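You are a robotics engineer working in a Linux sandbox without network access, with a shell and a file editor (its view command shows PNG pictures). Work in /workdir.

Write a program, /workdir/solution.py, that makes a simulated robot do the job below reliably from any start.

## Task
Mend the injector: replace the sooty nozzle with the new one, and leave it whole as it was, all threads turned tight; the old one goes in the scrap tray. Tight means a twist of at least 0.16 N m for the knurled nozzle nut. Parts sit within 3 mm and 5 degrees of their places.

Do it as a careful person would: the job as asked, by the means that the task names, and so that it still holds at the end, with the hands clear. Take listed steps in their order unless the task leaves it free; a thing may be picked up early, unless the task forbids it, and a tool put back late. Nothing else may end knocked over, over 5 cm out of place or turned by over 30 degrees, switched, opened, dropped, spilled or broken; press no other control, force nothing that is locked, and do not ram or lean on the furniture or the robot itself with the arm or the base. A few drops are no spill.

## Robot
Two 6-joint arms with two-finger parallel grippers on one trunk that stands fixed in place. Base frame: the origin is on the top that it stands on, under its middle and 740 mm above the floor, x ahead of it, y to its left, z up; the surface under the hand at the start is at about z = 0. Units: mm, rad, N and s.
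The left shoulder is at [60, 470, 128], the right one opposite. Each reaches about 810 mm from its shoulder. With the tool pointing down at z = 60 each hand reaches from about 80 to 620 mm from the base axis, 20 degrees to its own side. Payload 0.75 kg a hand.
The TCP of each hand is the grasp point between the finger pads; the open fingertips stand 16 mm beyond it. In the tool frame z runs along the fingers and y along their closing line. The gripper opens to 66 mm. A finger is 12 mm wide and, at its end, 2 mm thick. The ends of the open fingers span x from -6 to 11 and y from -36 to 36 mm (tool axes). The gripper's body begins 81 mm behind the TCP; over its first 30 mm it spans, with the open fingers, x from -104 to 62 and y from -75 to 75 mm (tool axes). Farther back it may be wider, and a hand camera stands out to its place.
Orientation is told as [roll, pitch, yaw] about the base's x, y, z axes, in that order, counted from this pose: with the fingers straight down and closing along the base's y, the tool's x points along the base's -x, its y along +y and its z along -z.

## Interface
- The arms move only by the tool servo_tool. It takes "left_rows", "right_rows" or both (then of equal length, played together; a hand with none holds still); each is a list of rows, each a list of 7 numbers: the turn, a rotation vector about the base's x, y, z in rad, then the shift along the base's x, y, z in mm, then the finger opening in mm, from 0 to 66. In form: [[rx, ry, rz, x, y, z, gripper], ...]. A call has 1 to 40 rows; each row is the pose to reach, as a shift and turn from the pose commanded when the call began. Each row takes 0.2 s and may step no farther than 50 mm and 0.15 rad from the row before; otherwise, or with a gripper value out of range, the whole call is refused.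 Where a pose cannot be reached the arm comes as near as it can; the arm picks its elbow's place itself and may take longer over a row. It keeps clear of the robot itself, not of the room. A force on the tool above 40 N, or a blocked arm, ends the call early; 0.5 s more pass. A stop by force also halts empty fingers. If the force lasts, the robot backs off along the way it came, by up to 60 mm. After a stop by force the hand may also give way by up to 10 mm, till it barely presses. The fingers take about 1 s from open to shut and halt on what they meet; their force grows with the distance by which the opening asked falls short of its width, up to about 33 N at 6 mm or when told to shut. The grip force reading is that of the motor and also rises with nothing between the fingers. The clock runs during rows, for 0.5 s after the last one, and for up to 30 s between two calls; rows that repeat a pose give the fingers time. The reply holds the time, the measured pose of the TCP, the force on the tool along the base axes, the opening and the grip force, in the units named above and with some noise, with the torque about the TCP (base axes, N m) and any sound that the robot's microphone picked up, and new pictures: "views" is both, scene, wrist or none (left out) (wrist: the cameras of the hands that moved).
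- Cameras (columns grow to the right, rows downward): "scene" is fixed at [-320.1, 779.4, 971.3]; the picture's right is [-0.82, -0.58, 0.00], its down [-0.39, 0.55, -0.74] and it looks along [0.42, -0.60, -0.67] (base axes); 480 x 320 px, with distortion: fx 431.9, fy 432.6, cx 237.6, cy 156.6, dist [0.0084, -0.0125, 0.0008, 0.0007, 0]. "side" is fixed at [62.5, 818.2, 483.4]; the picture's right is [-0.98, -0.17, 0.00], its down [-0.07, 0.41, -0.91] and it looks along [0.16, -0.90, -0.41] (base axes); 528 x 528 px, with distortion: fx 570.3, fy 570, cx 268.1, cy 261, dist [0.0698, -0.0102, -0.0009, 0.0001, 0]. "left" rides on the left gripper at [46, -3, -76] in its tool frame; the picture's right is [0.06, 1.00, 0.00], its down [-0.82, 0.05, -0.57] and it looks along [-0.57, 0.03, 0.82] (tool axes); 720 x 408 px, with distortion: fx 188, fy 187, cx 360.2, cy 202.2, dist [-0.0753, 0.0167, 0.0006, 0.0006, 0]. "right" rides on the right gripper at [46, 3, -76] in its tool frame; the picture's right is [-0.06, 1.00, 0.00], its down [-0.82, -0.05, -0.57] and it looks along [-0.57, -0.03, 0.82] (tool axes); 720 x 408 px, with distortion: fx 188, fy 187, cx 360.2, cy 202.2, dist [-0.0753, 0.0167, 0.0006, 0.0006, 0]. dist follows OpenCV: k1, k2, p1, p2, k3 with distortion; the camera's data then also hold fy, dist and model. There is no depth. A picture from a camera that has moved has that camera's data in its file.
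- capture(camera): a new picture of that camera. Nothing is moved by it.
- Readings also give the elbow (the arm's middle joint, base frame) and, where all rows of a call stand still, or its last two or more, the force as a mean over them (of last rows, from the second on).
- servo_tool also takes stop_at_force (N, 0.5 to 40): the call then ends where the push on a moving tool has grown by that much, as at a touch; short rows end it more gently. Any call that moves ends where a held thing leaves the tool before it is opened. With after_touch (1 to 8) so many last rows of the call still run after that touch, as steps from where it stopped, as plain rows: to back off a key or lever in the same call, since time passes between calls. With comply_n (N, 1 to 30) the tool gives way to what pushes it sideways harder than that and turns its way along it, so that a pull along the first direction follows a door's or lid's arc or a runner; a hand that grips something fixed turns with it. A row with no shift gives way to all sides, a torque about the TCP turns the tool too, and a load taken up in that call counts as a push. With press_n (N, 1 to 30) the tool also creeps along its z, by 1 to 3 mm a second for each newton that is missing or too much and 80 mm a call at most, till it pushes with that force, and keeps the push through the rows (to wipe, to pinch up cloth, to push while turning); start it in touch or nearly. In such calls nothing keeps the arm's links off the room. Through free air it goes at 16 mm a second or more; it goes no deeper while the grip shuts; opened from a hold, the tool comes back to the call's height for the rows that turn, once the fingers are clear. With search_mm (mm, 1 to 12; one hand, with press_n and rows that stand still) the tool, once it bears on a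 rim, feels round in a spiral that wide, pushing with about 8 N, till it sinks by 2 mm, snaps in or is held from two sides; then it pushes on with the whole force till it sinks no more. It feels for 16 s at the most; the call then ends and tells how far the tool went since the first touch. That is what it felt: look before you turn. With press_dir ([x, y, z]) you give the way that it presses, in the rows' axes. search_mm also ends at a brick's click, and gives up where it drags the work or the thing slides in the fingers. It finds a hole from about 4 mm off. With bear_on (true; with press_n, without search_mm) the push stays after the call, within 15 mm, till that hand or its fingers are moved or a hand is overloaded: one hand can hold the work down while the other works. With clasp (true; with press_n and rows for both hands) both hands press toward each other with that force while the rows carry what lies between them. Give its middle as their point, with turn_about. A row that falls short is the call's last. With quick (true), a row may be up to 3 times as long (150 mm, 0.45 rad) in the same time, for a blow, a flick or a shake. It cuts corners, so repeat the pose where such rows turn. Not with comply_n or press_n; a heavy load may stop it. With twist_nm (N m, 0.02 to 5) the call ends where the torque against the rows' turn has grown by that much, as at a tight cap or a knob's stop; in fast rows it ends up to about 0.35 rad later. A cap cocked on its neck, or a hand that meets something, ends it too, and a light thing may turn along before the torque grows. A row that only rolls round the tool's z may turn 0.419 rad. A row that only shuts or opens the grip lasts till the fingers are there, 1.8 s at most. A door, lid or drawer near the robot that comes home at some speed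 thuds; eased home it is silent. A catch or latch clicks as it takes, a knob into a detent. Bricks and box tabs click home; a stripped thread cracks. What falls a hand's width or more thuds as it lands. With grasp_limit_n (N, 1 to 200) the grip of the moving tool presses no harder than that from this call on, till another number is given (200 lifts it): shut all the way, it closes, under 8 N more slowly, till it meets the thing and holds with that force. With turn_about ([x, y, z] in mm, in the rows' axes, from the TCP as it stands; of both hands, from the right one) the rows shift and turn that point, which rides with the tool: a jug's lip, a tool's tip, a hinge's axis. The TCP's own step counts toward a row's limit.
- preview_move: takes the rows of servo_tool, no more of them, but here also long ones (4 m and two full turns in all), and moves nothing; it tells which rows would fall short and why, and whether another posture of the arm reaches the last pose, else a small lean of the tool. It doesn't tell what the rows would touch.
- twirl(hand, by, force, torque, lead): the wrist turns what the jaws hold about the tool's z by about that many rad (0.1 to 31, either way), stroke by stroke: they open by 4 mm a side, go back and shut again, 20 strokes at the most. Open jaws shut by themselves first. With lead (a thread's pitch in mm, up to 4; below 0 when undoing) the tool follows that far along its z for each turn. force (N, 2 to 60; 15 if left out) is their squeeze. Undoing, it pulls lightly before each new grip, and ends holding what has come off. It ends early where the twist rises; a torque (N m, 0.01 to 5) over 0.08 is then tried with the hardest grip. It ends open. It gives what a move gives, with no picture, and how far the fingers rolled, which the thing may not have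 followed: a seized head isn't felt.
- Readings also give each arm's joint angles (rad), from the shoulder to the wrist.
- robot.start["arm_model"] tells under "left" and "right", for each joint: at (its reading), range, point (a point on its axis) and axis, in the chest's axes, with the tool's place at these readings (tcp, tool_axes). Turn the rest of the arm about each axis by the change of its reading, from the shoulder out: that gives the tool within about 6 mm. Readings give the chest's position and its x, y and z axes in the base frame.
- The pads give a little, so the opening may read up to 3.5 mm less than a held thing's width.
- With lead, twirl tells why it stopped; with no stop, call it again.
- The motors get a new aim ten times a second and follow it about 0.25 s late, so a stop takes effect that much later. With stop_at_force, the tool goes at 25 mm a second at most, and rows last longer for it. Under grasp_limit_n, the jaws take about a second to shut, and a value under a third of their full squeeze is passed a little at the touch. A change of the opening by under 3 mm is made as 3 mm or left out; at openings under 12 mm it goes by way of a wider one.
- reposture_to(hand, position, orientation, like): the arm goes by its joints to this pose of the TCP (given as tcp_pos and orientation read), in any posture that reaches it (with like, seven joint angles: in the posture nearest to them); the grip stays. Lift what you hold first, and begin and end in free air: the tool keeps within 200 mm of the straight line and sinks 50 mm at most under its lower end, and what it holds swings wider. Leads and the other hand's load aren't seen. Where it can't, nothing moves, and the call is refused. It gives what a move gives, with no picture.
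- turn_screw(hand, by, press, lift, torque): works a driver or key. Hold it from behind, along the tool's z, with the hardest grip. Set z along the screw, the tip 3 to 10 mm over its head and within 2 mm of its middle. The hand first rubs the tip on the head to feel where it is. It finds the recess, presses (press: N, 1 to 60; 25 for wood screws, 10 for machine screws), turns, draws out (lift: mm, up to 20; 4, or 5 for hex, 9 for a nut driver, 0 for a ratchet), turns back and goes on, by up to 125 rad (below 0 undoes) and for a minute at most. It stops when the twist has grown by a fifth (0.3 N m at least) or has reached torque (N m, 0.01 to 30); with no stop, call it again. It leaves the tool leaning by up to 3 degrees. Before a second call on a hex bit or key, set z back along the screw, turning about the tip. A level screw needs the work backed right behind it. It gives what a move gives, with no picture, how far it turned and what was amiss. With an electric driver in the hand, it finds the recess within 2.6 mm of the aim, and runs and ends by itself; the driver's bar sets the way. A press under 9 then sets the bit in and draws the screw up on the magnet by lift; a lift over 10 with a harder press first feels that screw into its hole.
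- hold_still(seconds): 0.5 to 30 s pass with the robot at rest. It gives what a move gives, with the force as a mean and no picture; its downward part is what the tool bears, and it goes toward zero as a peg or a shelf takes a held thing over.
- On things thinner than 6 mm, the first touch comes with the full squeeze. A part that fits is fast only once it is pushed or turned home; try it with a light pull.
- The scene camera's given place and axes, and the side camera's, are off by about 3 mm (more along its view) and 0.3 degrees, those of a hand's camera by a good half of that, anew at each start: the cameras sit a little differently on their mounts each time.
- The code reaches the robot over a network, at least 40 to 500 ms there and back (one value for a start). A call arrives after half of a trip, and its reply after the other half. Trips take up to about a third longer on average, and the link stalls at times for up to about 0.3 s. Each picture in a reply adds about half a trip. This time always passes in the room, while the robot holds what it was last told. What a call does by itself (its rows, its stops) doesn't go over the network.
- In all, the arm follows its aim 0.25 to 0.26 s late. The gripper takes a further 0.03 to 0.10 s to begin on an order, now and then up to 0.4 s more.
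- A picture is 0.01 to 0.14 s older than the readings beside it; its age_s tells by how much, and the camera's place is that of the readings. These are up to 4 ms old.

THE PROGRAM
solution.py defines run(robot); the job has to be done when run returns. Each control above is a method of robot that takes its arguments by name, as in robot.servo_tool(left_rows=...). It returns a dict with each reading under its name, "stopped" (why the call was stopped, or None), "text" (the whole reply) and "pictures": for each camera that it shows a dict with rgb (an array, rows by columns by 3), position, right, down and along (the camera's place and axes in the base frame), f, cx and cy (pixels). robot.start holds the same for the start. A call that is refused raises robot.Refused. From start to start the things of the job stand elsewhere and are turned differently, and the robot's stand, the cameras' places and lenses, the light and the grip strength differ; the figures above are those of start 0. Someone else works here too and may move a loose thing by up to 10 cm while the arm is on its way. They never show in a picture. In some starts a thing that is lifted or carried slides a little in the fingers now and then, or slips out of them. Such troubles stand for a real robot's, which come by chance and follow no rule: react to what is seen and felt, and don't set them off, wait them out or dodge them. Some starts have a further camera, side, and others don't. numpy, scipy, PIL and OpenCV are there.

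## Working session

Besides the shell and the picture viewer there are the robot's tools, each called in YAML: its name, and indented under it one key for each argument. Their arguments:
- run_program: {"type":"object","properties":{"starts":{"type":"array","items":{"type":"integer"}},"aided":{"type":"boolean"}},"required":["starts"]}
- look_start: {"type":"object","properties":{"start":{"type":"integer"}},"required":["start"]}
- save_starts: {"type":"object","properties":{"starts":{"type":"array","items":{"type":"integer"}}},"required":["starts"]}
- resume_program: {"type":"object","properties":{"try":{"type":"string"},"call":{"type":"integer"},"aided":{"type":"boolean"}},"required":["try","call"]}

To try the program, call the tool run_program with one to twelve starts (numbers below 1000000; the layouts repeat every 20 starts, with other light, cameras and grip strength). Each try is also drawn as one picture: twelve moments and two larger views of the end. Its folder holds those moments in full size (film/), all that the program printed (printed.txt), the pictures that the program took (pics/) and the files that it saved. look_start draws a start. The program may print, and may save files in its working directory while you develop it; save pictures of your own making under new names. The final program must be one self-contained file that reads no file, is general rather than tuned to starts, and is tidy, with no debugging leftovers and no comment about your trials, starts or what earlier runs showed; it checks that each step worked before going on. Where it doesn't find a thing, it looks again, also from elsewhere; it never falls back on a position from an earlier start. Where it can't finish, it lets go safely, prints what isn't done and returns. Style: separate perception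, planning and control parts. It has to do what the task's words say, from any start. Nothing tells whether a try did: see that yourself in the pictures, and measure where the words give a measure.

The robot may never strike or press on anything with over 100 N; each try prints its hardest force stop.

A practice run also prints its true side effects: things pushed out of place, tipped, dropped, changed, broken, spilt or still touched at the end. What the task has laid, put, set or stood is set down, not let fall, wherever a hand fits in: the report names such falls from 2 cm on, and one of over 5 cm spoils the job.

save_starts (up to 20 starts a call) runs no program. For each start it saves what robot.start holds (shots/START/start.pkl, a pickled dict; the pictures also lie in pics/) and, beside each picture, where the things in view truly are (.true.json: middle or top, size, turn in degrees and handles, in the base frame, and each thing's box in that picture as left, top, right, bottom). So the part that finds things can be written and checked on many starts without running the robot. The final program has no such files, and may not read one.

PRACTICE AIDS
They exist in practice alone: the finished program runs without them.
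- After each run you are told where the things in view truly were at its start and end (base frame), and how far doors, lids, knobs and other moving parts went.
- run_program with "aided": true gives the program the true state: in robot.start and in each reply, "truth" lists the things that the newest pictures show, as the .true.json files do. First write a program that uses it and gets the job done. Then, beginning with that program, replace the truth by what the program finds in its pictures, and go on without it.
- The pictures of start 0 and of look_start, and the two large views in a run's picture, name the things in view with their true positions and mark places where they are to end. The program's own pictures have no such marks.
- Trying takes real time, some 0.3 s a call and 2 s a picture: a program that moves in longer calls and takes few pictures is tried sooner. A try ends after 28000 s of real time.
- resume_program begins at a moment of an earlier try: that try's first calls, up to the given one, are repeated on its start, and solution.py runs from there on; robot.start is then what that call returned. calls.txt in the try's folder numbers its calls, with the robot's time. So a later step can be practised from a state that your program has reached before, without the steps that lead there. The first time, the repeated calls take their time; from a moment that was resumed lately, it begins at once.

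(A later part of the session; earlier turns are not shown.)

```bash
cd /workdir && cat dev/rec.py dev/lib.py dev/e6.py dev/e7.py dev/e8.py dev/e9.py dev/sv.py dev/lay.py; python3 dev/lay.py; ls runs
```

```text
import pickle as _pickle
np.set_printoptions(precision=2,suppress=True,linewidth=200)
LOG=[]
def dump(): _pickle.dump(LOG,open('log.pkl','wb'))
def truth(r,name):
    for t in r.get('truth',[]):
        if t['name']==name: return t
def say(A,t='',target=None):
    r=A.reply;h=A.hand; p=A.pose
    e='' if target is None else 'err %s %s'%(target.motion_to(p)[3:],target.motion_to(p)[:3]*1e3)
    print(t,h[0],'t',r['time_s'],'p',p.p,'tilt',np.degrees(p.axis[:2]),e,'F',r[h+'_force'],'Tz',r[h+'_torque'][2],'gap',A.gap,'gf',r[h+'_gripper_force'],'stop',r['stopped'])
def extra(r): 
    print('   |',' | '.join(l for l in r['text'].split('\n') if not l.startswith(('left_','right_','chest','time_s'))))
def snap(A,tag='',cam=None):
    r=A.robot.capture(camera=cam or A.hand); pic=r['pictures'][cam or A.hand]
    v=A.view_of(pic) if cam is None else View(pic)
    LOG.append(dict(tag=tag,pic=pic,hand=A.hand,cam=(v.pose.R,v.pose.p),tool=(A.pose.R,A.pose.p),gap=A.gap,truth=r.get('truth')))
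    v.reply=r; v.pic=pic
    return v
def fix(A,model,vise,tag=''):
    v=snap(A,tag); p0=A.pose; f=A.true_on(v,model,vise); m=p0.motion_to(A.pose)
    LOG[-1].update(cam=(v.pose.R,v.pose.p),tool=(A.pose.R,A.pose.p),vise=(vise.R,vise.p))
    print('  fix',tag,'sup %.2f n %d'%(f.support,f.count),'moved',m[3:],np.degrees(m[:3]))
    return v
def parts(r):
    print('   truth',' '.join('%s %s y%d t%d;'%(t['name'][:6],[int(v) for v in t['centre']],t['yaw'],t['tilt']) for t in r.get('truth',[]) if 'centre' in t and t['centre'][1]<400 and t['name'] not in ('leaflet','scrap tray')))
import glob,pickle,sys
def load(*names,ns=None):
    ns={} if ns is None else ns
    for f in sorted(glob.glob('/workdir/src/*.py')):
        if not names or any(f.split('/')[-1].startswith(n) for n in names): exec(compile(open(f).read(),f,'exec'),ns)
    return ns
def overlay(ns,view,items,size=470,pad=10,flip=True):
    import cv2,numpy as np
    us=[ns['Trace'](view,m,p).pixels for m,p in items]
    u=np.concatenate(us)
    if len(u)==0: return np.zeros((size,size,3),np.uint8)
    c=(u.min(0)+u.max(0))/2; h=(u.max(0)-u.min(0)).max()/2+pad; z=size/(2*h)
    M=np.array([[z,0,size/2-c[0]*z],[0,z,size/2-c[1]*z]])
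    im=cv2.warpAffine(np.clip(view.image[...,::-1]*255,0,255).astype(np.uint8),M,(size,size),flags=cv2.INTER_CUBIC)
    for k,u in enumerate(us):
        for q in u*z+M[:,2]: cv2.circle(im,(int(round(q[0])),int(round(q[1]))),1,[(0,255,0),(255,0,255),(255,255,0)][k%3],-1)
    return np.ascontiguousarray(im[::-1,::-1]) if flip else im
def sheet(ims,cols,path='/workdir/v/a.png',labels=None):
    import cv2,numpy as np
    ims=[np.ascontiguousarray(i) for i in ims]
    if labels:
        for i,l in zip(ims,labels): cv2.putText(i,str(l),(4,16),0,0.5,(0,0,0),3); cv2.putText(i,str(l),(4,16),0,0.5,(0,255,255),1)
    ims=ims+[ims[0]*0]*(-len(ims)%cols)
    cv2.imwrite(path,np.vstack([np.hstack(ims[i:i+cols]) for i in range(0,len(ims),cols)]))
def run(robot):
    try: go(robot)
    finally: dump()
def go(robot):
    c=np.array(truth(robot.start,'sooty nozzle')['centre']); vise=Pose(None,(c[0],c[1],0))
    new=np.array(truth(robot.start,'new nozzle')['centre'])-c; tray=np.array(truth(robot.start,'scrap')['top'])-c
    hand='left' if c[1]>0 else 'right'; sg=1 if hand=='left' else -1
    A=Arm(robot,hand); B=Arm(robot,'right' if hand=='left' else 'left')
    B.move(Pose(TOOL_DOWN,(250,-sg*380,320)),200)
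    A.true_mount(robot.start['pictures'][hand])
    M=VISE+STACK
    at=lambda z,dx=0,dy=0,R=TOOL_DOWN:Pose(R,(c[0]+dx,c[1]+dy,z))
    def to(t,speed=100,tag='',tol=0.7):
        A.move(t,speed); t0=A.reply['time_s']; A.settle(t,tol); say(A,tag+' n=%d'%round((A.reply['time_s']-t0)/1.05),t)
    def lift(zs,dx=0,dy=0,tag='lift'):
        for z in zs:
            t=at(z,dx,dy,R=turn_between(A.pose.axis,-UP)@A.pose.R); A.move(t,25); say(A,tag,t)
    def sides(tag,z,p=(0,0),mod=VISE):
        for d,pitch,yaw in ((25,-0.75,0),(10,-0.9,-0.9*sg)):
            R=turn(UP*yaw)@tool_axes(0,(0,pitch,0)); o=turn(UP*yaw)@[-d,0,0]
            A.move(at(z+60,p[0]+o[0]*2,p[1]+o[1]*2,R)); A.move(at(z,p[0]+o[0],p[1]+o[1],R),60); fix(A,mod,vise,tag); A.move(at(z+60,p[0]+o[0]*2,p[1]+o[1]*2,R))
    A.move(at(205,-20,sg*30)); v=fix(A,M,vise); A.true_mount(v.pic)
    A.move(at(175)); fix(A,M,vise)
    A.grip=40; to(at(138.5,2.5),60,'sleeve'); fix(A,M,vise); 
    A.set_grip(0,grasp_limit_n=20); say(A,'gripped')
    lift((145,155,175),2.5); parts(snap(A,'sleeve up').reply)
    s1=(-110,sg*60); s2=(-110,0)
    A.move(at(175,*s1)); A.move(at(30,*s1)); parts(snap(A,'sleeve low').reply)
    print(A.sink(at(8,*s1))); say(A,'down'); parts(snap(A,'sleeve down').reply)
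    A.set_grip(50); A.move(at(45,*s1),60); parts(snap(A,'sleeve left').reply); A.move(at(175,*s1))
    A.move(at(175)); fix(A,VISE,vise,'no sleeve'); A.grip=42
    to(at(106),40,'nut'); fix(A,VISE,vise,'at nut')
    z=106
    for i in range(8):
        A.roll(-2.3-A.angles[5],learn=True)
        say(A,'back',at(z,R=A.pose.R)); R=turn_between(A.pose.axis,-UP)@A.pose.R; fix(A,VISE,vise,'back'); A.settle(at(z,R=R)); say(A,'settled',at(z,R=R))
        A.set_grip(0,grasp_limit_n=200); say(A,'gripped'); z0=A.pose.p[2]
        A.roll(4.6,1.2); say(A,'turned %.2f'%A.angles[5]); parts(snap(A,'turned').reply)
        z1=A.pose.p[2]; A.move(A.pose.shifted(UP*4),learn=False); say(A,'pulled'); z2=A.pose.p[2]
        if z2-z1>2: break
        A.roll(0); A.set_grip(42); say(A,'opened'); z+=1
    lift(np.arange(A.pose.p[2]+6,195,10)); parts(snap(A,'lifted').reply)
    A.roll(1.05-A.angles[5],learn=True)
    A.move(at(190,*s2)); parts(snap(A,'nut high').reply); A.move(at(48,*s2)); parts(snap(A,'nut low').reply)
    print(A.sink(at(20,*s2))); say(A,'down'); parts(snap(A,'nut down').reply)
    A.set_grip(60); A.move(at(75,*s2),60); parts(snap(A,'nut left').reply); A.move(at(100,-110,30),60); parts(snap(A,'nut left').reply); A.move(at(190,*s2))
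    A.move(at(175)); fix(A,VISE,vise,'bare'); sides('bare',125)
    A.move(at(175)); A.grip=30; to(at(135,2),40,'nozzle'); fix(A,VISE,vise,'at nozzle')
    A.set_grip(0,grasp_limit_n=20); say(A,'gripped'); parts(snap(A,'nozzle gripped').reply)
    lift((140,146,155,175),2); parts(snap(A,'nozzle up').reply)
    A.move(at(175,*tray[:2])); parts(snap(A,'over tray').reply); A.move(at(58,*tray[:2])); print(A.sink(at(30,*tray[:2]))); say(A,'down'); 
    A.set_grip(40); A.move(at(100,*tray[:2]),60); parts(snap(A,'in tray').reply); A.move(at(175,*tray[:2]))
    A.grip=66; A.move(at(175)); fix(A,VISE,vise,'spacer'); A.move(at(125)); fix(A,VISE,vise,'spacer'); A.move(at(100)); fix(A,VISE,vise,'spacer'); A.move(at(150)); sides('spacer',105)
    A.move(at(175))
def run(robot):
    try: go(robot)
    finally: dump()
class Px:
    def __init__(s,r,start): s.r=r; s.start=start; s.Refused=r.Refused
    def __getattr__(s,k): return getattr(s.r,k)
def go(robot):
    print(robot.start['arm_model']['left']['range'])
    s0=_pickle.load(open('/workdir/shots/0/start.pkl','rb'))
    A=Arm(Px(robot,s0),'left'); A.true_mount(s0['pictures']['left']); A._take(robot.start); A.lose_aim()
    c=np.array([275.,50,0]); vise=Pose(None,c); V=VISE+THREAD
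    at=lambda z,p=c,R=TOOL_DOWN:Pose(R,(p[0],p[1],z))
    def to(t,speed=100,tag='',tol=0.7):
        A.move(t,speed); t0=A.reply['time_s']; A.settle(t,tol); say(A,tag+' n=%d'%round((A.reply['time_s']-t0)/1.05),t)
    def locate(model,pose,sd,tag):
        v=snap(A,tag); f=search(v,model,pose,spread(0.012,sd)); LOG[-1]['fit']=(f.pose.R,f.pose.p)
        print('  loc',tag,'sup %.2f n %d'%(f.support,f.count),f.pose.p,np.degrees(f.pose.axis[:2])); return f.pose
    def held(model,rel,tag):
        v=snap(A,tag); f=search(v,model,A.pose@rel,spread(0.02,[1,1,1.5])); LOG[-1]['fit']=(f.pose.R,f.pose.p); r=A.pose.inverse()@f.pose
        print('  held',tag,'sup %.2f n %d'%(f.support,f.count),r.p,np.degrees(r.axis[:2]),'world',f.pose.p); parts(v.reply); return r
    def take(model,p,h,opening,force,tag,R=TOOL_DOWN):
        pose=Pose(None,[*p[:2],0]); A.grip=66; o=R@[-2,0,0]; o[2]=0
        A.move(at(170,A.pose.p,A.pose.R)); A.move(at(170,p,R)); A.move(at(h+70,p,R)); pose=locate(model,pose,[4,4,1],tag)
        A.move(at(h+25,pose.p+o,R)); pose=locate(model,Pose(None,pose.p),[2,2,1.5],tag); A.grip=opening
        to(at(h+pose.p[2],pose.p+o,R),40,tag); pose=locate(model,Pose(None,pose.p),[1,1,1.5],tag)
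        to(at(h+pose.p[2],pose.p+o,R),40,tag)
        A.set_grip(0,grasp_limit_n=force); say(A,'gripped'); rel=A.pose.inverse()@Pose(None,pose.p); print(rel.p)
        rel=held(model,rel,tag+' gripped'); A.move(at(h+30,pose.p,R),50); return held(model,rel,tag+' up')
    def goal(rel,z):
        t=Pose(None,[*c[:2],z]); R=turn_between(A.pose.R@rel.axis,UP)@A.pose.R
        return Pose(R,t.p-R@rel.p)
    A.move(at(200,c+[-10,10,0])); fix(A,V,vise); A.move(at(170)); v=fix(A,V,vise); A.true_mount(v.pic); A.move(at(140)); fix(A,V,vise)
    new=np.array(truth(s0 if 'truth' in s0 else robot.start,'new nozzle')['centre'])
    rel=take(NEW_NOZZLE,new,41,36,20,'new',turn(UP*-1.05)@tool_axes(0,(0,-0.26,0)))
    A.move(at(165,A.pose.p,A.pose.R)); A.move(goal(rel,125)); fix(A,V,vise); rel=held(NEW_NOZZLE,rel,'over')
    to(goal(rel,106),40,'above pin'); fix(A,V,vise); rel=held(NEW_NOZZLE,rel,'above pin'); to(goal(rel,105),40,'above pin',0.5)
    t=goal(rel,88)
    for k in range(8):
        A.move(Pose(t.R,[*t.p[:2],A.pose.p[2]-2.5]),learn=False); say(A,'sink'); print((A.pose@rel).p)
        if A.reply['left_force'][2]>14: break
    fix(A,V,vise); rel=held(NEW_NOZZLE,rel,'down')
    if (A.pose@rel).p[2]>97: return
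    A.roll(0); A.set_grip(40); parts(snap(A,'let go').reply); A.move(at(185,A.pose.p,A.pose.R),60); fix(A,V,vise); locate(NEW_NOZZLE,vise.shifted(UP*94),[1,1,1],'seated')
    rel=take(NUT,np.array([163.,48,0]),33,50,200,'nut')
    A.move(at(200,A.pose.p)); A.move(at(200)); fix(A,V,vise); rel=held(NUT,rel,'over')
    to(goal(rel,154),40,'above tip'); fix(A,V,vise); rel=held(NUT,rel,'above tip'); to(goal(rel,150),40,'above tip')
    for z in (135,120,105,92):
        A.move(goal(rel,z),25); say(A,'nut'); print((A.pose@rel).p); fix(A,V,vise)
    t=goal(rel,70)
    for k in range(10):
        A.move(Pose(t.R,[*t.p[:2],A.pose.p[2]-2.5]),learn=False); say(A,'sink'); print((A.pose@rel).p)
        if A.reply['left_force'][2]>14: break
    fix(A,V,vise); rel=held(NUT,rel,'down')
    z=A.pose.p[2]
    for k in range(8):
        R=turn_between(A.pose.axis,-UP)@A.pose.R
        r=A.roll(-2.7-A.angles[5],-1.3 if k else -4,rate=0.3,twist_nm=0.12); say(A,'screwed %.2f'%A.angles[5]); extra(r); parts(snap(A,'screwed').reply)
        if r['stopped']: break
        A.roll(0); A.set_grip(42); A.roll(2.7-A.angles[5],learn=True); R=turn_between(A.pose.axis,-UP)@A.pose.R; fix(A,VISE,vise); A.settle(at(110,R=R)); say(A,'back')
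        A.set_grip(0,grasp_limit_n=200)
    for k in range(24):
        A.aim=A.aim.nudged(np.zeros(6)); r=A._send([A.aim.nudged(np.r_[A.pose.axis*0.05,0,0,0])]*3); print('step %.3f'%A.angles[5],r['left_torque'],r['stopped'],truth(snap(A,'t').reply,'knurled nozzle nut')['yaw'] if k%4==0 else ''); 
        if 'sound' in r['text'] or 'crack' in r['text']: extra(r)
def run(robot):
    try: go(robot)
    finally: dump()
def go(robot):
    robot.start['pictures']=robot.capture(camera='left')['pictures']; A=Arm(robot,'left'); A.aim=A.reading; A.lose_aim(); A.grip=0
    def nut():
        t=truth(snap(A,'t').reply,'knurled nozzle nut'); return t['centre'][2],t['yaw']
    def spin(a,dz,rate=0.3,**o):
        n=int(abs(a)/rate)+1; ax=-A.aim.axis
        aims=[A.aim.nudged(np.r_[ax*a*k/n,ax*dz*k/n]) for k in range(1,n+1)]
        return A._send(aims+aims[-1:],**o)
    def tq():
        T=[]
        for i in range(3):
            r=A._send([A.aim]); T.append(-A.reading.axis@r['left_torque'])
        return np.round(T,2)
    A.set_grip(0,grasp_limit_n=10)
    for k in range(8):
        r=spin(-2.7-A.angles[5],-1.2,twist_nm=0.25); say(A,'screwed %.2f'%A.angles[5]); print(tq(),nut()); extra(r)
        if r['stopped'] and A.angles[5]<2.3: break
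        A.set_grip(42); spin(2.7-A.angles[5],0,0.14); A.set_grip(0,grasp_limit_n=10); spin(-0.1,0)
    if A.angles[5]<0:
        A.set_grip(42); spin(2.7-A.angles[5],0,0.14)
    for f in (10,14,18,24,200):
        A.set_grip(0,grasp_limit_n=f); A.set_grip(0)
        for k in range(4):
            r=spin(-0.08,0); print(f,r['left_gripper_force'],'q %.3f'%A.angles[5],round(-A.reading.axis@r['left_torque'],2),tq(),nut(),r['stopped'])
            if 'crack' in r['text'] or 'sound' in r['text']: extra(r)
def run(robot):
    try: go(robot)
    finally: dump()
def go(robot):
    for k,p in robot.start['pictures'].items(): LOG.append(dict(tag=k,pic=p,truth=robot.start['truth']))
    c=np.array(truth(robot.start,'sooty nozzle')['centre']); c[2]=0; vise=Pose(None,c)
    hand='left' if c[1]>0 else 'right'; sg=1 if hand=='left' else -1
    A=Arm(robot,hand); B=Arm(robot,'right' if hand=='left' else 'left')
    B.move(Pose(TOOL_DOWN,(250,-sg*400,320)),200)
    f=A.true_mount(robot.start['pictures'][hand]); M=VISE+STACK
    A.move(Pose(TOOL_DOWN,c+[0,0,270])); fix(A,M,vise,'high')
    A.move(Pose(TOOL_DOWN,c+[0,0,205])); fix(A,M,vise,'low')
    for lean in (-18,18,34):
        R=tool_axes(0,(0,-np.radians(lean),0)); A.move(Pose(R,c+[-10,0,405]+R[:,2]*200)); fix(A,M,vise,'lean%d'%lean)
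    snap(A,'scene','scene')
    A.move(Pose(TOOL_DOWN,c+[0,0,205])); A.grip=0; A.set_grip(0); print(A.reply[hand+'_gripper_force'],A.gap,list(robot.start['pictures']))
import sys,pickle,numpy as np,cv2; sys.path.insert(0,'/workdir/dev')
from lib import *
ns=load(); globals().update(ns)
np.set_printoptions(precision=2,suppress=True,linewidth=200)
def logof(run): return pickle.load(open(f'/workdir/runs/{run}/log.pkl','rb'))
def view(e):
    if 'cam' not in e: return View(e['pic'])
    v=View(e['pic'],Pose(*e['cam']))
    if e['pic']['rgb'].shape[1]==720: mask_fingers(v,Pose(*e['tool']),e['gap'])
    return v
def tag(L,t): return [e for e in L if e['tag']==t][-1]
def show(v): return np.clip(v.image[::-1,::-1,::-1]*255,0,255).astype(np.uint8)
def tr(L,name):
    for e in L:
        for t in e.get('truth') or []:
            if t['name']==name: return t
RUNS=['016_start%d'%n for n in (22,24,25,28,31,32,36,37,38,39)]
if __name__=='__main__':
    ims=[]
    for r,t in ((0,'low'),(0,'lean18'),(0,'lean34'),(1,'lean-18'),(3,'lean-18'),(5,'lean18'),(6,'lean18'),(9,'low')):
        ims.append(tag(logof(RUNS[r]),t)['pic']['rgb'][::-1,::-1,::-1])
    sheet(ims,2)
import json,glob,numpy as np
def truths(n):
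    T={}
    for f in glob.glob(f'/workdir/shots/{n}/pics/*.true.json'):
        d=json.load(open(f)); 
        for t in (d if isinstance(d,list) else d.get('things',d.get('truth'))): T[t['name']]=t
    return T
if __name__=='__main__':
  print(truths(0)['leaflet'],truths(0)['scrap tray'])
  for n in range(20):
    T=truths(n); c=np.array(T['sooty nozzle']['centre'][:2]); p=np.array(T['new nozzle']['centre'][:2]); T.setdefault('scrap tray',dict(centre=T.get('scrap',{}).get('top',[0,0]),yaw=0)); t=np.array(T['scrap tray']['centre'][:2]); l=T.get('leaflet')
    h=lambda q:'%d/%d'%(np.hypot(q[0]-60,q[1]-470),np.hypot(q[0]-60,q[1]+470))
    s=''
    if l:
        a=np.radians(l['yaw']+90); nrm=np.array([np.cos(a),np.sin(a)]); lc=np.array(l['centre'][:2]); f=lambda q:'%d,%d'%((lc-q)@nrm,(lc-q)@[-nrm[1],nrm[0]])
        s='leaf %s %d  d inj %s noz %s'%(lc,l['yaw'],f(c),f(p))
    print(n,'inj',c,h(c),'noz',p,h(p),'d',int(np.linalg.norm(p-c)),'tray',t,int(T['scrap tray']['yaw']),h(t),'d',int(np.linalg.norm(t-c)),s)
{'name': 'leaflet', 'centre': [566.0, -75.0, 133.0], 'size': [420.0, 193.0, 265.0], 'yaw': -100.0, 'tilt': 0, 'foot_top_z': [0.0, 265.0], 'box': [-97, 161, 299, 376]} {'name': 'scrap tray', 'centre': [203.0, 234.0, 13.0], 'size': [130.0, 100.0, 25.0], 'yaw': -89.0, 'tilt': 0, 'foot_top_z': [0.0, 25.0], 'box': [274, -21, 373, 72]}
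0 inj [275.  50.] 471/562 noz [330. -35.] 572/511 d 101 tray [203. 234.] -89 275/718 d 197 leaf [566. -75.] -100  d inj 308,-72 noz 239,1
1 inj [275.  50.] 471/562 noz [194.   6.] 482/494 d 92 tray [250. 230.] -76 306/725 d 181 leaf [552. -55.] -81  d inj 257,-147 noz 344,-116
2 inj [175. -50.] 532/435 noz [318. -87.] 613/461 d 147 tray [202. 125.] -51 373/611 d 177 leaf [484. -45.] -94  d inj 307,26 noz 162,53
3 inj [225. -50.] 545/451 noz [132. -80.] 554/396 d 97 tray [164. 110.] -110 374/589 d 171 leaf [467. -71.] -70  d inj 220,-102 noz 317,-106
4 inj [225. -50.] 545/451 noz [ 138. -193.] 667/287 d 167 tray [137. 132.] -125 346/606 d 202 leaf [433. -92.] -80  d inj 197,-77 noz 308,48
5 inj [ 225. -100.] 593/405 noz [ 127. -104.] 577/372 d 98 tray [157. 115.] 0 368/592 d 225 leaf [529. 700.] -90  d inj 304,800 noz 402,804
6 inj [225.   0.] 498/498 noz [ 342. -105.] 640/461 d 157 tray [111. 202.] -110 272/673 d 231 leaf [552. -85.] -75  d inj 293,-166 noz 208,-35
7 inj [ 275. -100.] 609/427 noz [171. -62.] 543/422 d 110 tray [276. 109.] -103 420/617 d 209 leaf [579. 700.] -90  d inj 304,800 noz 408,762
8 inj [175.  50.] 435/532 noz [105. -75.] 546/397 d 143 tray [ 41. 152.] -104 318/622 d 168 leaf [434.  13.] -103  d inj 260,22 noz 300,159
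9 inj [275.   0.] 516/516 noz [366.   3.] 558/563 d 91 tray [298. 221.] -62 344/730 d 222 leaf [506. -38.] -91  d inj 231,-33 noz 140,-38
10 inj [275. -50.] 562/471 noz [ 214. -132.] 621/371 d 102 tray [145.  88.] -123 391/564 d 189 leaf [578. 750.] -90  d inj 303,800 noz 364,882
11 inj [225. -50.] 545/451 noz [ 176. -174.] 654/317 d 133 tray [253. 110.] -115 408/611 d 162 leaf [ 524. -161.] -81  d inj 277,-156 noz 345,-41
12 inj [225. -50.] 545/451 noz [ 275. -280.] 780/286 d 235 tray [155.  80.] -66 401/558 d 147 leaf [528. 750.] -90  d inj 303,800 noz 253,1030
13 inj [225.   0.] 498/498 noz [ 122. -178.] 650/298 d 205 tray [152. 194.] -89 290/670 d 207 leaf [544.  17.] -98  d inj 313,61 noz 390,251
14 inj [175.  50.] 435/532 noz [ 171. -118.] 598/369 d 168 tray [147. 225.] -66 259/700 d 177 leaf [465.  37.] -107  d inj 281,72 noz 235,234
15 inj [275.   0.] 516/516 noz [353.  42.] 518/589 d 88 tray [244. 166.] -121 355/662 d 168 leaf [540. -92.] -74  d inj 229,-161 noz 142,-180
16 inj [275. -50.] 562/471 noz [359. -47.] 597/518 d 84 tray [172.  56.] -59 428/537 d 147 leaf [530.  52.] -95  d inj 245,123 noz 161,113
17 inj [275.  50.] 471/562 noz [218. 105.] 397/596 d 79 tray [268. 283.] -60 279/781 d 233 
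18 inj [225.  50.] 451/545 noz [ 118. -174.] 646/301 d 248 tray [ 90. 183.] -60 288/653 d 189 leaf [472.  98.] -106  d inj 224,114 noz 265,359
19 inj [275.  50.] 471/562 noz [ 235. -151.] 645/363 d 204 tray [275. 238.] -79 316/739 d 188 leaf [487. 156.] -81  d inj 225,71 noz 296,263
002_start0
003_start0
004_start13
004_start15
004_start6
005_start0
005_start15
006_start0
007_start0
008_start0
009_start0
010_start0
011_start0
012_start0
013_start0
014_start0
015_start0
016_start22
016_start24
016_start25
016_start28
016_start29
016_start31
016_start32
016_start35
016_start36
016_start37
016_start38
016_start39
```

View /workdir/start0/pics/000_scene.png

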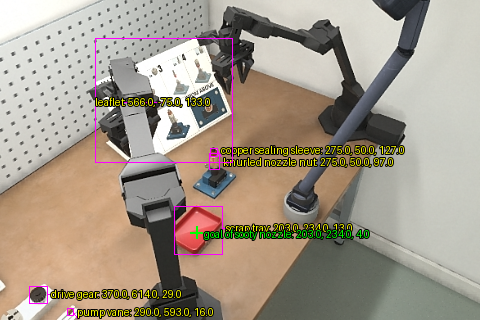

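View /workdir/start0/pics/000_side.png

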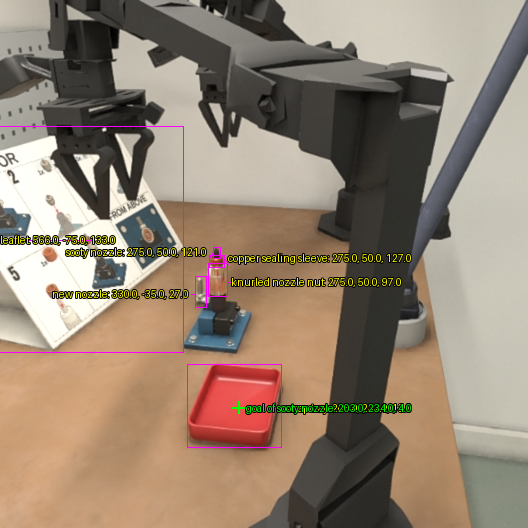

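```bash
cd /workdir && cut -c1-170 runs/015_start0/printed.txt | tail -40; ls runs/015_start0; grep -E "gripped|turned|pulled" runs/010_start0/printed.txt | cut -c1-200 | head -24
```

```text
[0.06 0.08 0.11] (101.0, -177.0)
   | left joints allow a turn about the tool's z of: [0.349, -5.76]
screwed -2.70 l t 476.8 p [271.4  44.5 105.1] tilt [-3.85 -0.53]  F [-8.3, 12.0, -2.6] Tz 0.1 gap 28.7 gf 8.4 stop None
[0.11 0.09 0.07] (100.0, -116.0)
   | left joints allow a turn about the tool's z of: [0.349, -5.76]
screwed -2.70 l t 497.7 p [271.   44.8 104.2] tilt [-3.8  -0.33]  F [-10.5, 13.8, -1.1] Tz 0.07 gap 28.4 gf 9.2 stop None
[0.09 0.05 0.08] (99.0, -57.0)
   | left joints allow a turn about the tool's z of: [0.349, -5.76]
screwed -2.70 l t 518.0 p [272.1  44.  102.5] tilt [-3.62 -0.7 ]  F [-4.4, 6.0, 0.1] Tz 0.13 gap 28.7 gf 8.6 stop None
[0.1  0.07 0.12] (97.0, 5.0)
   | left joints allow a turn about the tool's z of: [0.349, -5.76]
screwed -2.70 l t 539.0 p [272.7  43.7 103.1] tilt [-3.6  -0.85]  F [-5.5, 8.5, -4.8] Tz 0.12 gap 28.7 gf 7.7 stop None
[0.09 0.1  0.12] (97.0, -16.0)
   | left joints allow a turn about the tool's z of: [0.349, -5.76]
screwed -2.70 l t 561.6 p [277.3  40.7 103.1] tilt [-2.98 -1.81]  F [-1.5, 1.6, -1.6] Tz 0.24 gap 27.8 gf 7.8 stop None
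[0.22 0.25 0.19] (97.0, -23.0)
   | left joints allow a turn about the tool's z of: [0.349, -5.76]
screwed -2.70 l t 582.5 p [272.2  44.2 101.1] tilt [-3.64 -0.82]  F [-0.4, -0.1, 0.5] Tz 0.06 gap 28.7 gf 7.2 stop None
[0.13 0.14 0.13] (97.0, -22.0)
   | left joints allow a turn about the tool's z of: [0.349, -5.76]
10 8.8 q 2.533 0.16 [0.11 0.1  0.1 ] (97.0, -22.0) None
10 9.0 q 2.452 0.13 [0.08 0.11 0.05] (97.0, -22.0) None
10 9.7 q 2.376 0.08 [0.16 0.12 0.14] (97.0, -22.0) None
10 8.9 q 2.295 0.12 [0.16 0.14 0.15] (97.0, -22.0) None
14 13.1 q 2.210 0.13 [0.09 0.07 0.1 ] (97.0, -22.0) None
14 12.1 q 2.135 0.1 [0.09 0.11 0.06] (97.0, -22.0) None
14 12.2 q 2.058 0.16 [0.19 0.14 0.16] (97.0, -23.0) None
14 11.6 q 1.968 0.07 [0.07 0.07 0.02] (97.0, -22.0) None
18 16.3 q 1.897 0.17 [0.2  0.19 0.15] (97.0, -22.0) None
18 16.8 q 1.817 0.18 [0.23 0.18 0.23] (97.0, -23.0) None
18 15.8 q 1.738 0.2 [0.2  0.18 0.19] (97.0, -22.0) None
18 16.1 q 1.659 0.2 [0.23 0.19 0.24] (97.0, -23.0) None
24 18.1 q 1.576 0.14 [0.17 0.2  0.15] (97.0, -22.0) None
24 17.2 q 1.491 0.04 [0.09 0.05 0.04] (97.0, -22.0) None
24 17.8 q 1.421 0.17 [0.18 0.16 0.18] (97.0, -22.0) None
24 18.8 q 1.336 0.12 [0.16 0.09 0.08] (97.0, -22.0) None
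200 30.8 q 1.268 0.34 [0.4  0.37 0.31] (97.0, -23.0) None
200 28.5 q 1.185 0.24 [0.22 0.22 0.26] (97.0, -22.0) None
200 26.5 q 1.110 0.44 [0.38 0.33 0.37] (97.0, -23.0) None
200 30.7 q 1.031 0.4 [0.36 0.38 0.37] (97.0, -23.0) None
calls.txt
film
film.png
log.pkl
pics
printed.txt
solution.py
gripped l t 13.6 p [276.8   50.03 138.44] tilt [-0.13  0.09]  F [-0.7, 0.7, 5.7] Tz 0.07 gap 20.0 gf 18.5 stop None
gripped l t 54.1 p [275.14  50.01 106.84] tilt [ 0.35 -0.23]  F [5.1, -10.8, 0.3] Tz -0.01 gap 27.8 gf 33.4 stop None
turned 2.29 l t 57.6 p [274.78  50.14 107.68] tilt [ 0.5  -0.31]  F [1.4, -2.8, -0.7] Tz -0.09 gap 27.8 gf 33.3 stop None
pulled l t 59.0 p [274.88  50.24 108.19] tilt [ 0.47 -0.24]  F [5.1, -10.8, -13.1] Tz -0.04 gap 27.8 gf 33.2 stop None
gripped l t 66.9 p [274.74  50.48 107.73] tilt [ 0.14 -0.37]  F [-1.0, -1.2, 0.0] Tz -0.01 gap 28.1 gf 33.1 stop None
turned 2.29 l t 70.4 p [275.2   50.93 108.59] tilt [ 0.42 -0.35]  F [-2.3, 4.6, -1.9] Tz -0.05 gap 28.1 gf 33.0 stop None
pulled l t 71.7 p [275.11  50.94 108.9 ] tilt [ 0.47 -0.24]  F [-2.9, 4.6, -18.1] Tz 0.01 gap 28.1 gf 32.9 stop None
gripped l t 87.1 p [275.54  50.05 107.23] tilt [-0.06 -0.05]  F [1.2, -1.1, 1.4] Tz -0.03 gap 28.1 gf 32.8 stop None
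turned 2.29 l t 90.6 p [275.1   50.13 108.44] tilt [ 0.18 -0.09]  F [5.0, -8.8, 1.0] Tz -0.04 gap 28.1 gf 32.4 stop None
pulled l t 91.9 p [275.    50.54 109.56] tilt [0.11 0.06]  F [-3.9, 7.1, -23.9] Tz -0.04 gap 28.1 gf 32.5 stop None
gripped l t 100.8 p [274.97  50.06 109.39] tilt [-0.06  0.12]  F [-0.9, 1.5, 0.6] Tz -0.03 gap 28.1 gf 32.2 stop None
turned 2.30 l t 104.3 p [275.13  50.42 110.33] tilt [ 0.23 -0.02]  F [-0.9, 2.5, -0.5] Tz -0.09 gap 28.1 gf 33.0 stop None
pulled l t 105.6 p [275.03  50.33 110.94] tilt [0.22 0.11]  F [-2.1, 5.4, -17.8] Tz -0.02 gap 28.1 gf 32.9 stop None
gripped l t 119.9 p [275.82  49.71 111.62] tilt [ 0.46 -0.01]  F [2.9, -4.4, 0.9] Tz -0.02 gap 27.8 gf 32.8 stop None
turned 2.30 l t 123.6 p [275.02  49.57 112.86] tilt [ 0.61 -0.09]  F [0.5, -1.4, -3.0] Tz -0.05 gap 27.8 gf 33.0 stop None
pulled l t 125.0 p [274.92  49.58 112.96] tilt [ 0.61 -0.09]  F [0.0, 0.5, -18.7] Tz -0.09 gap 27.8 gf 33.0 stop None
gripped l t 141.7 p [273.84  50.48 111.81] tilt [-0.13  0.14]  F [-1.6, 1.6, 4.7] Tz 0.0 gap 28.1 gf 32.7 stop None
turned 2.30 l t 145.1 p [275.12  51.44 112.5 ] tilt [0.27 0.24]  F [2.0, -4.1, -0.1] Tz -0.03 gap 28.1 gf 33.5 stop None
pulled l t 146.5 p [274.81  52.27 116.03] tilt [0.17 0.46]  F [2.3, -0.4, -7.6] Tz -0.03 gap 28.1 gf 33.2 stop None
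gripped l t 218.6 p [276.66  50.58 134.11] tilt [ 0.21 -0.23]  F [7.8, -14.0, 0.9] Tz -0.02 gap 8.4 gf 20.1 stop None
```

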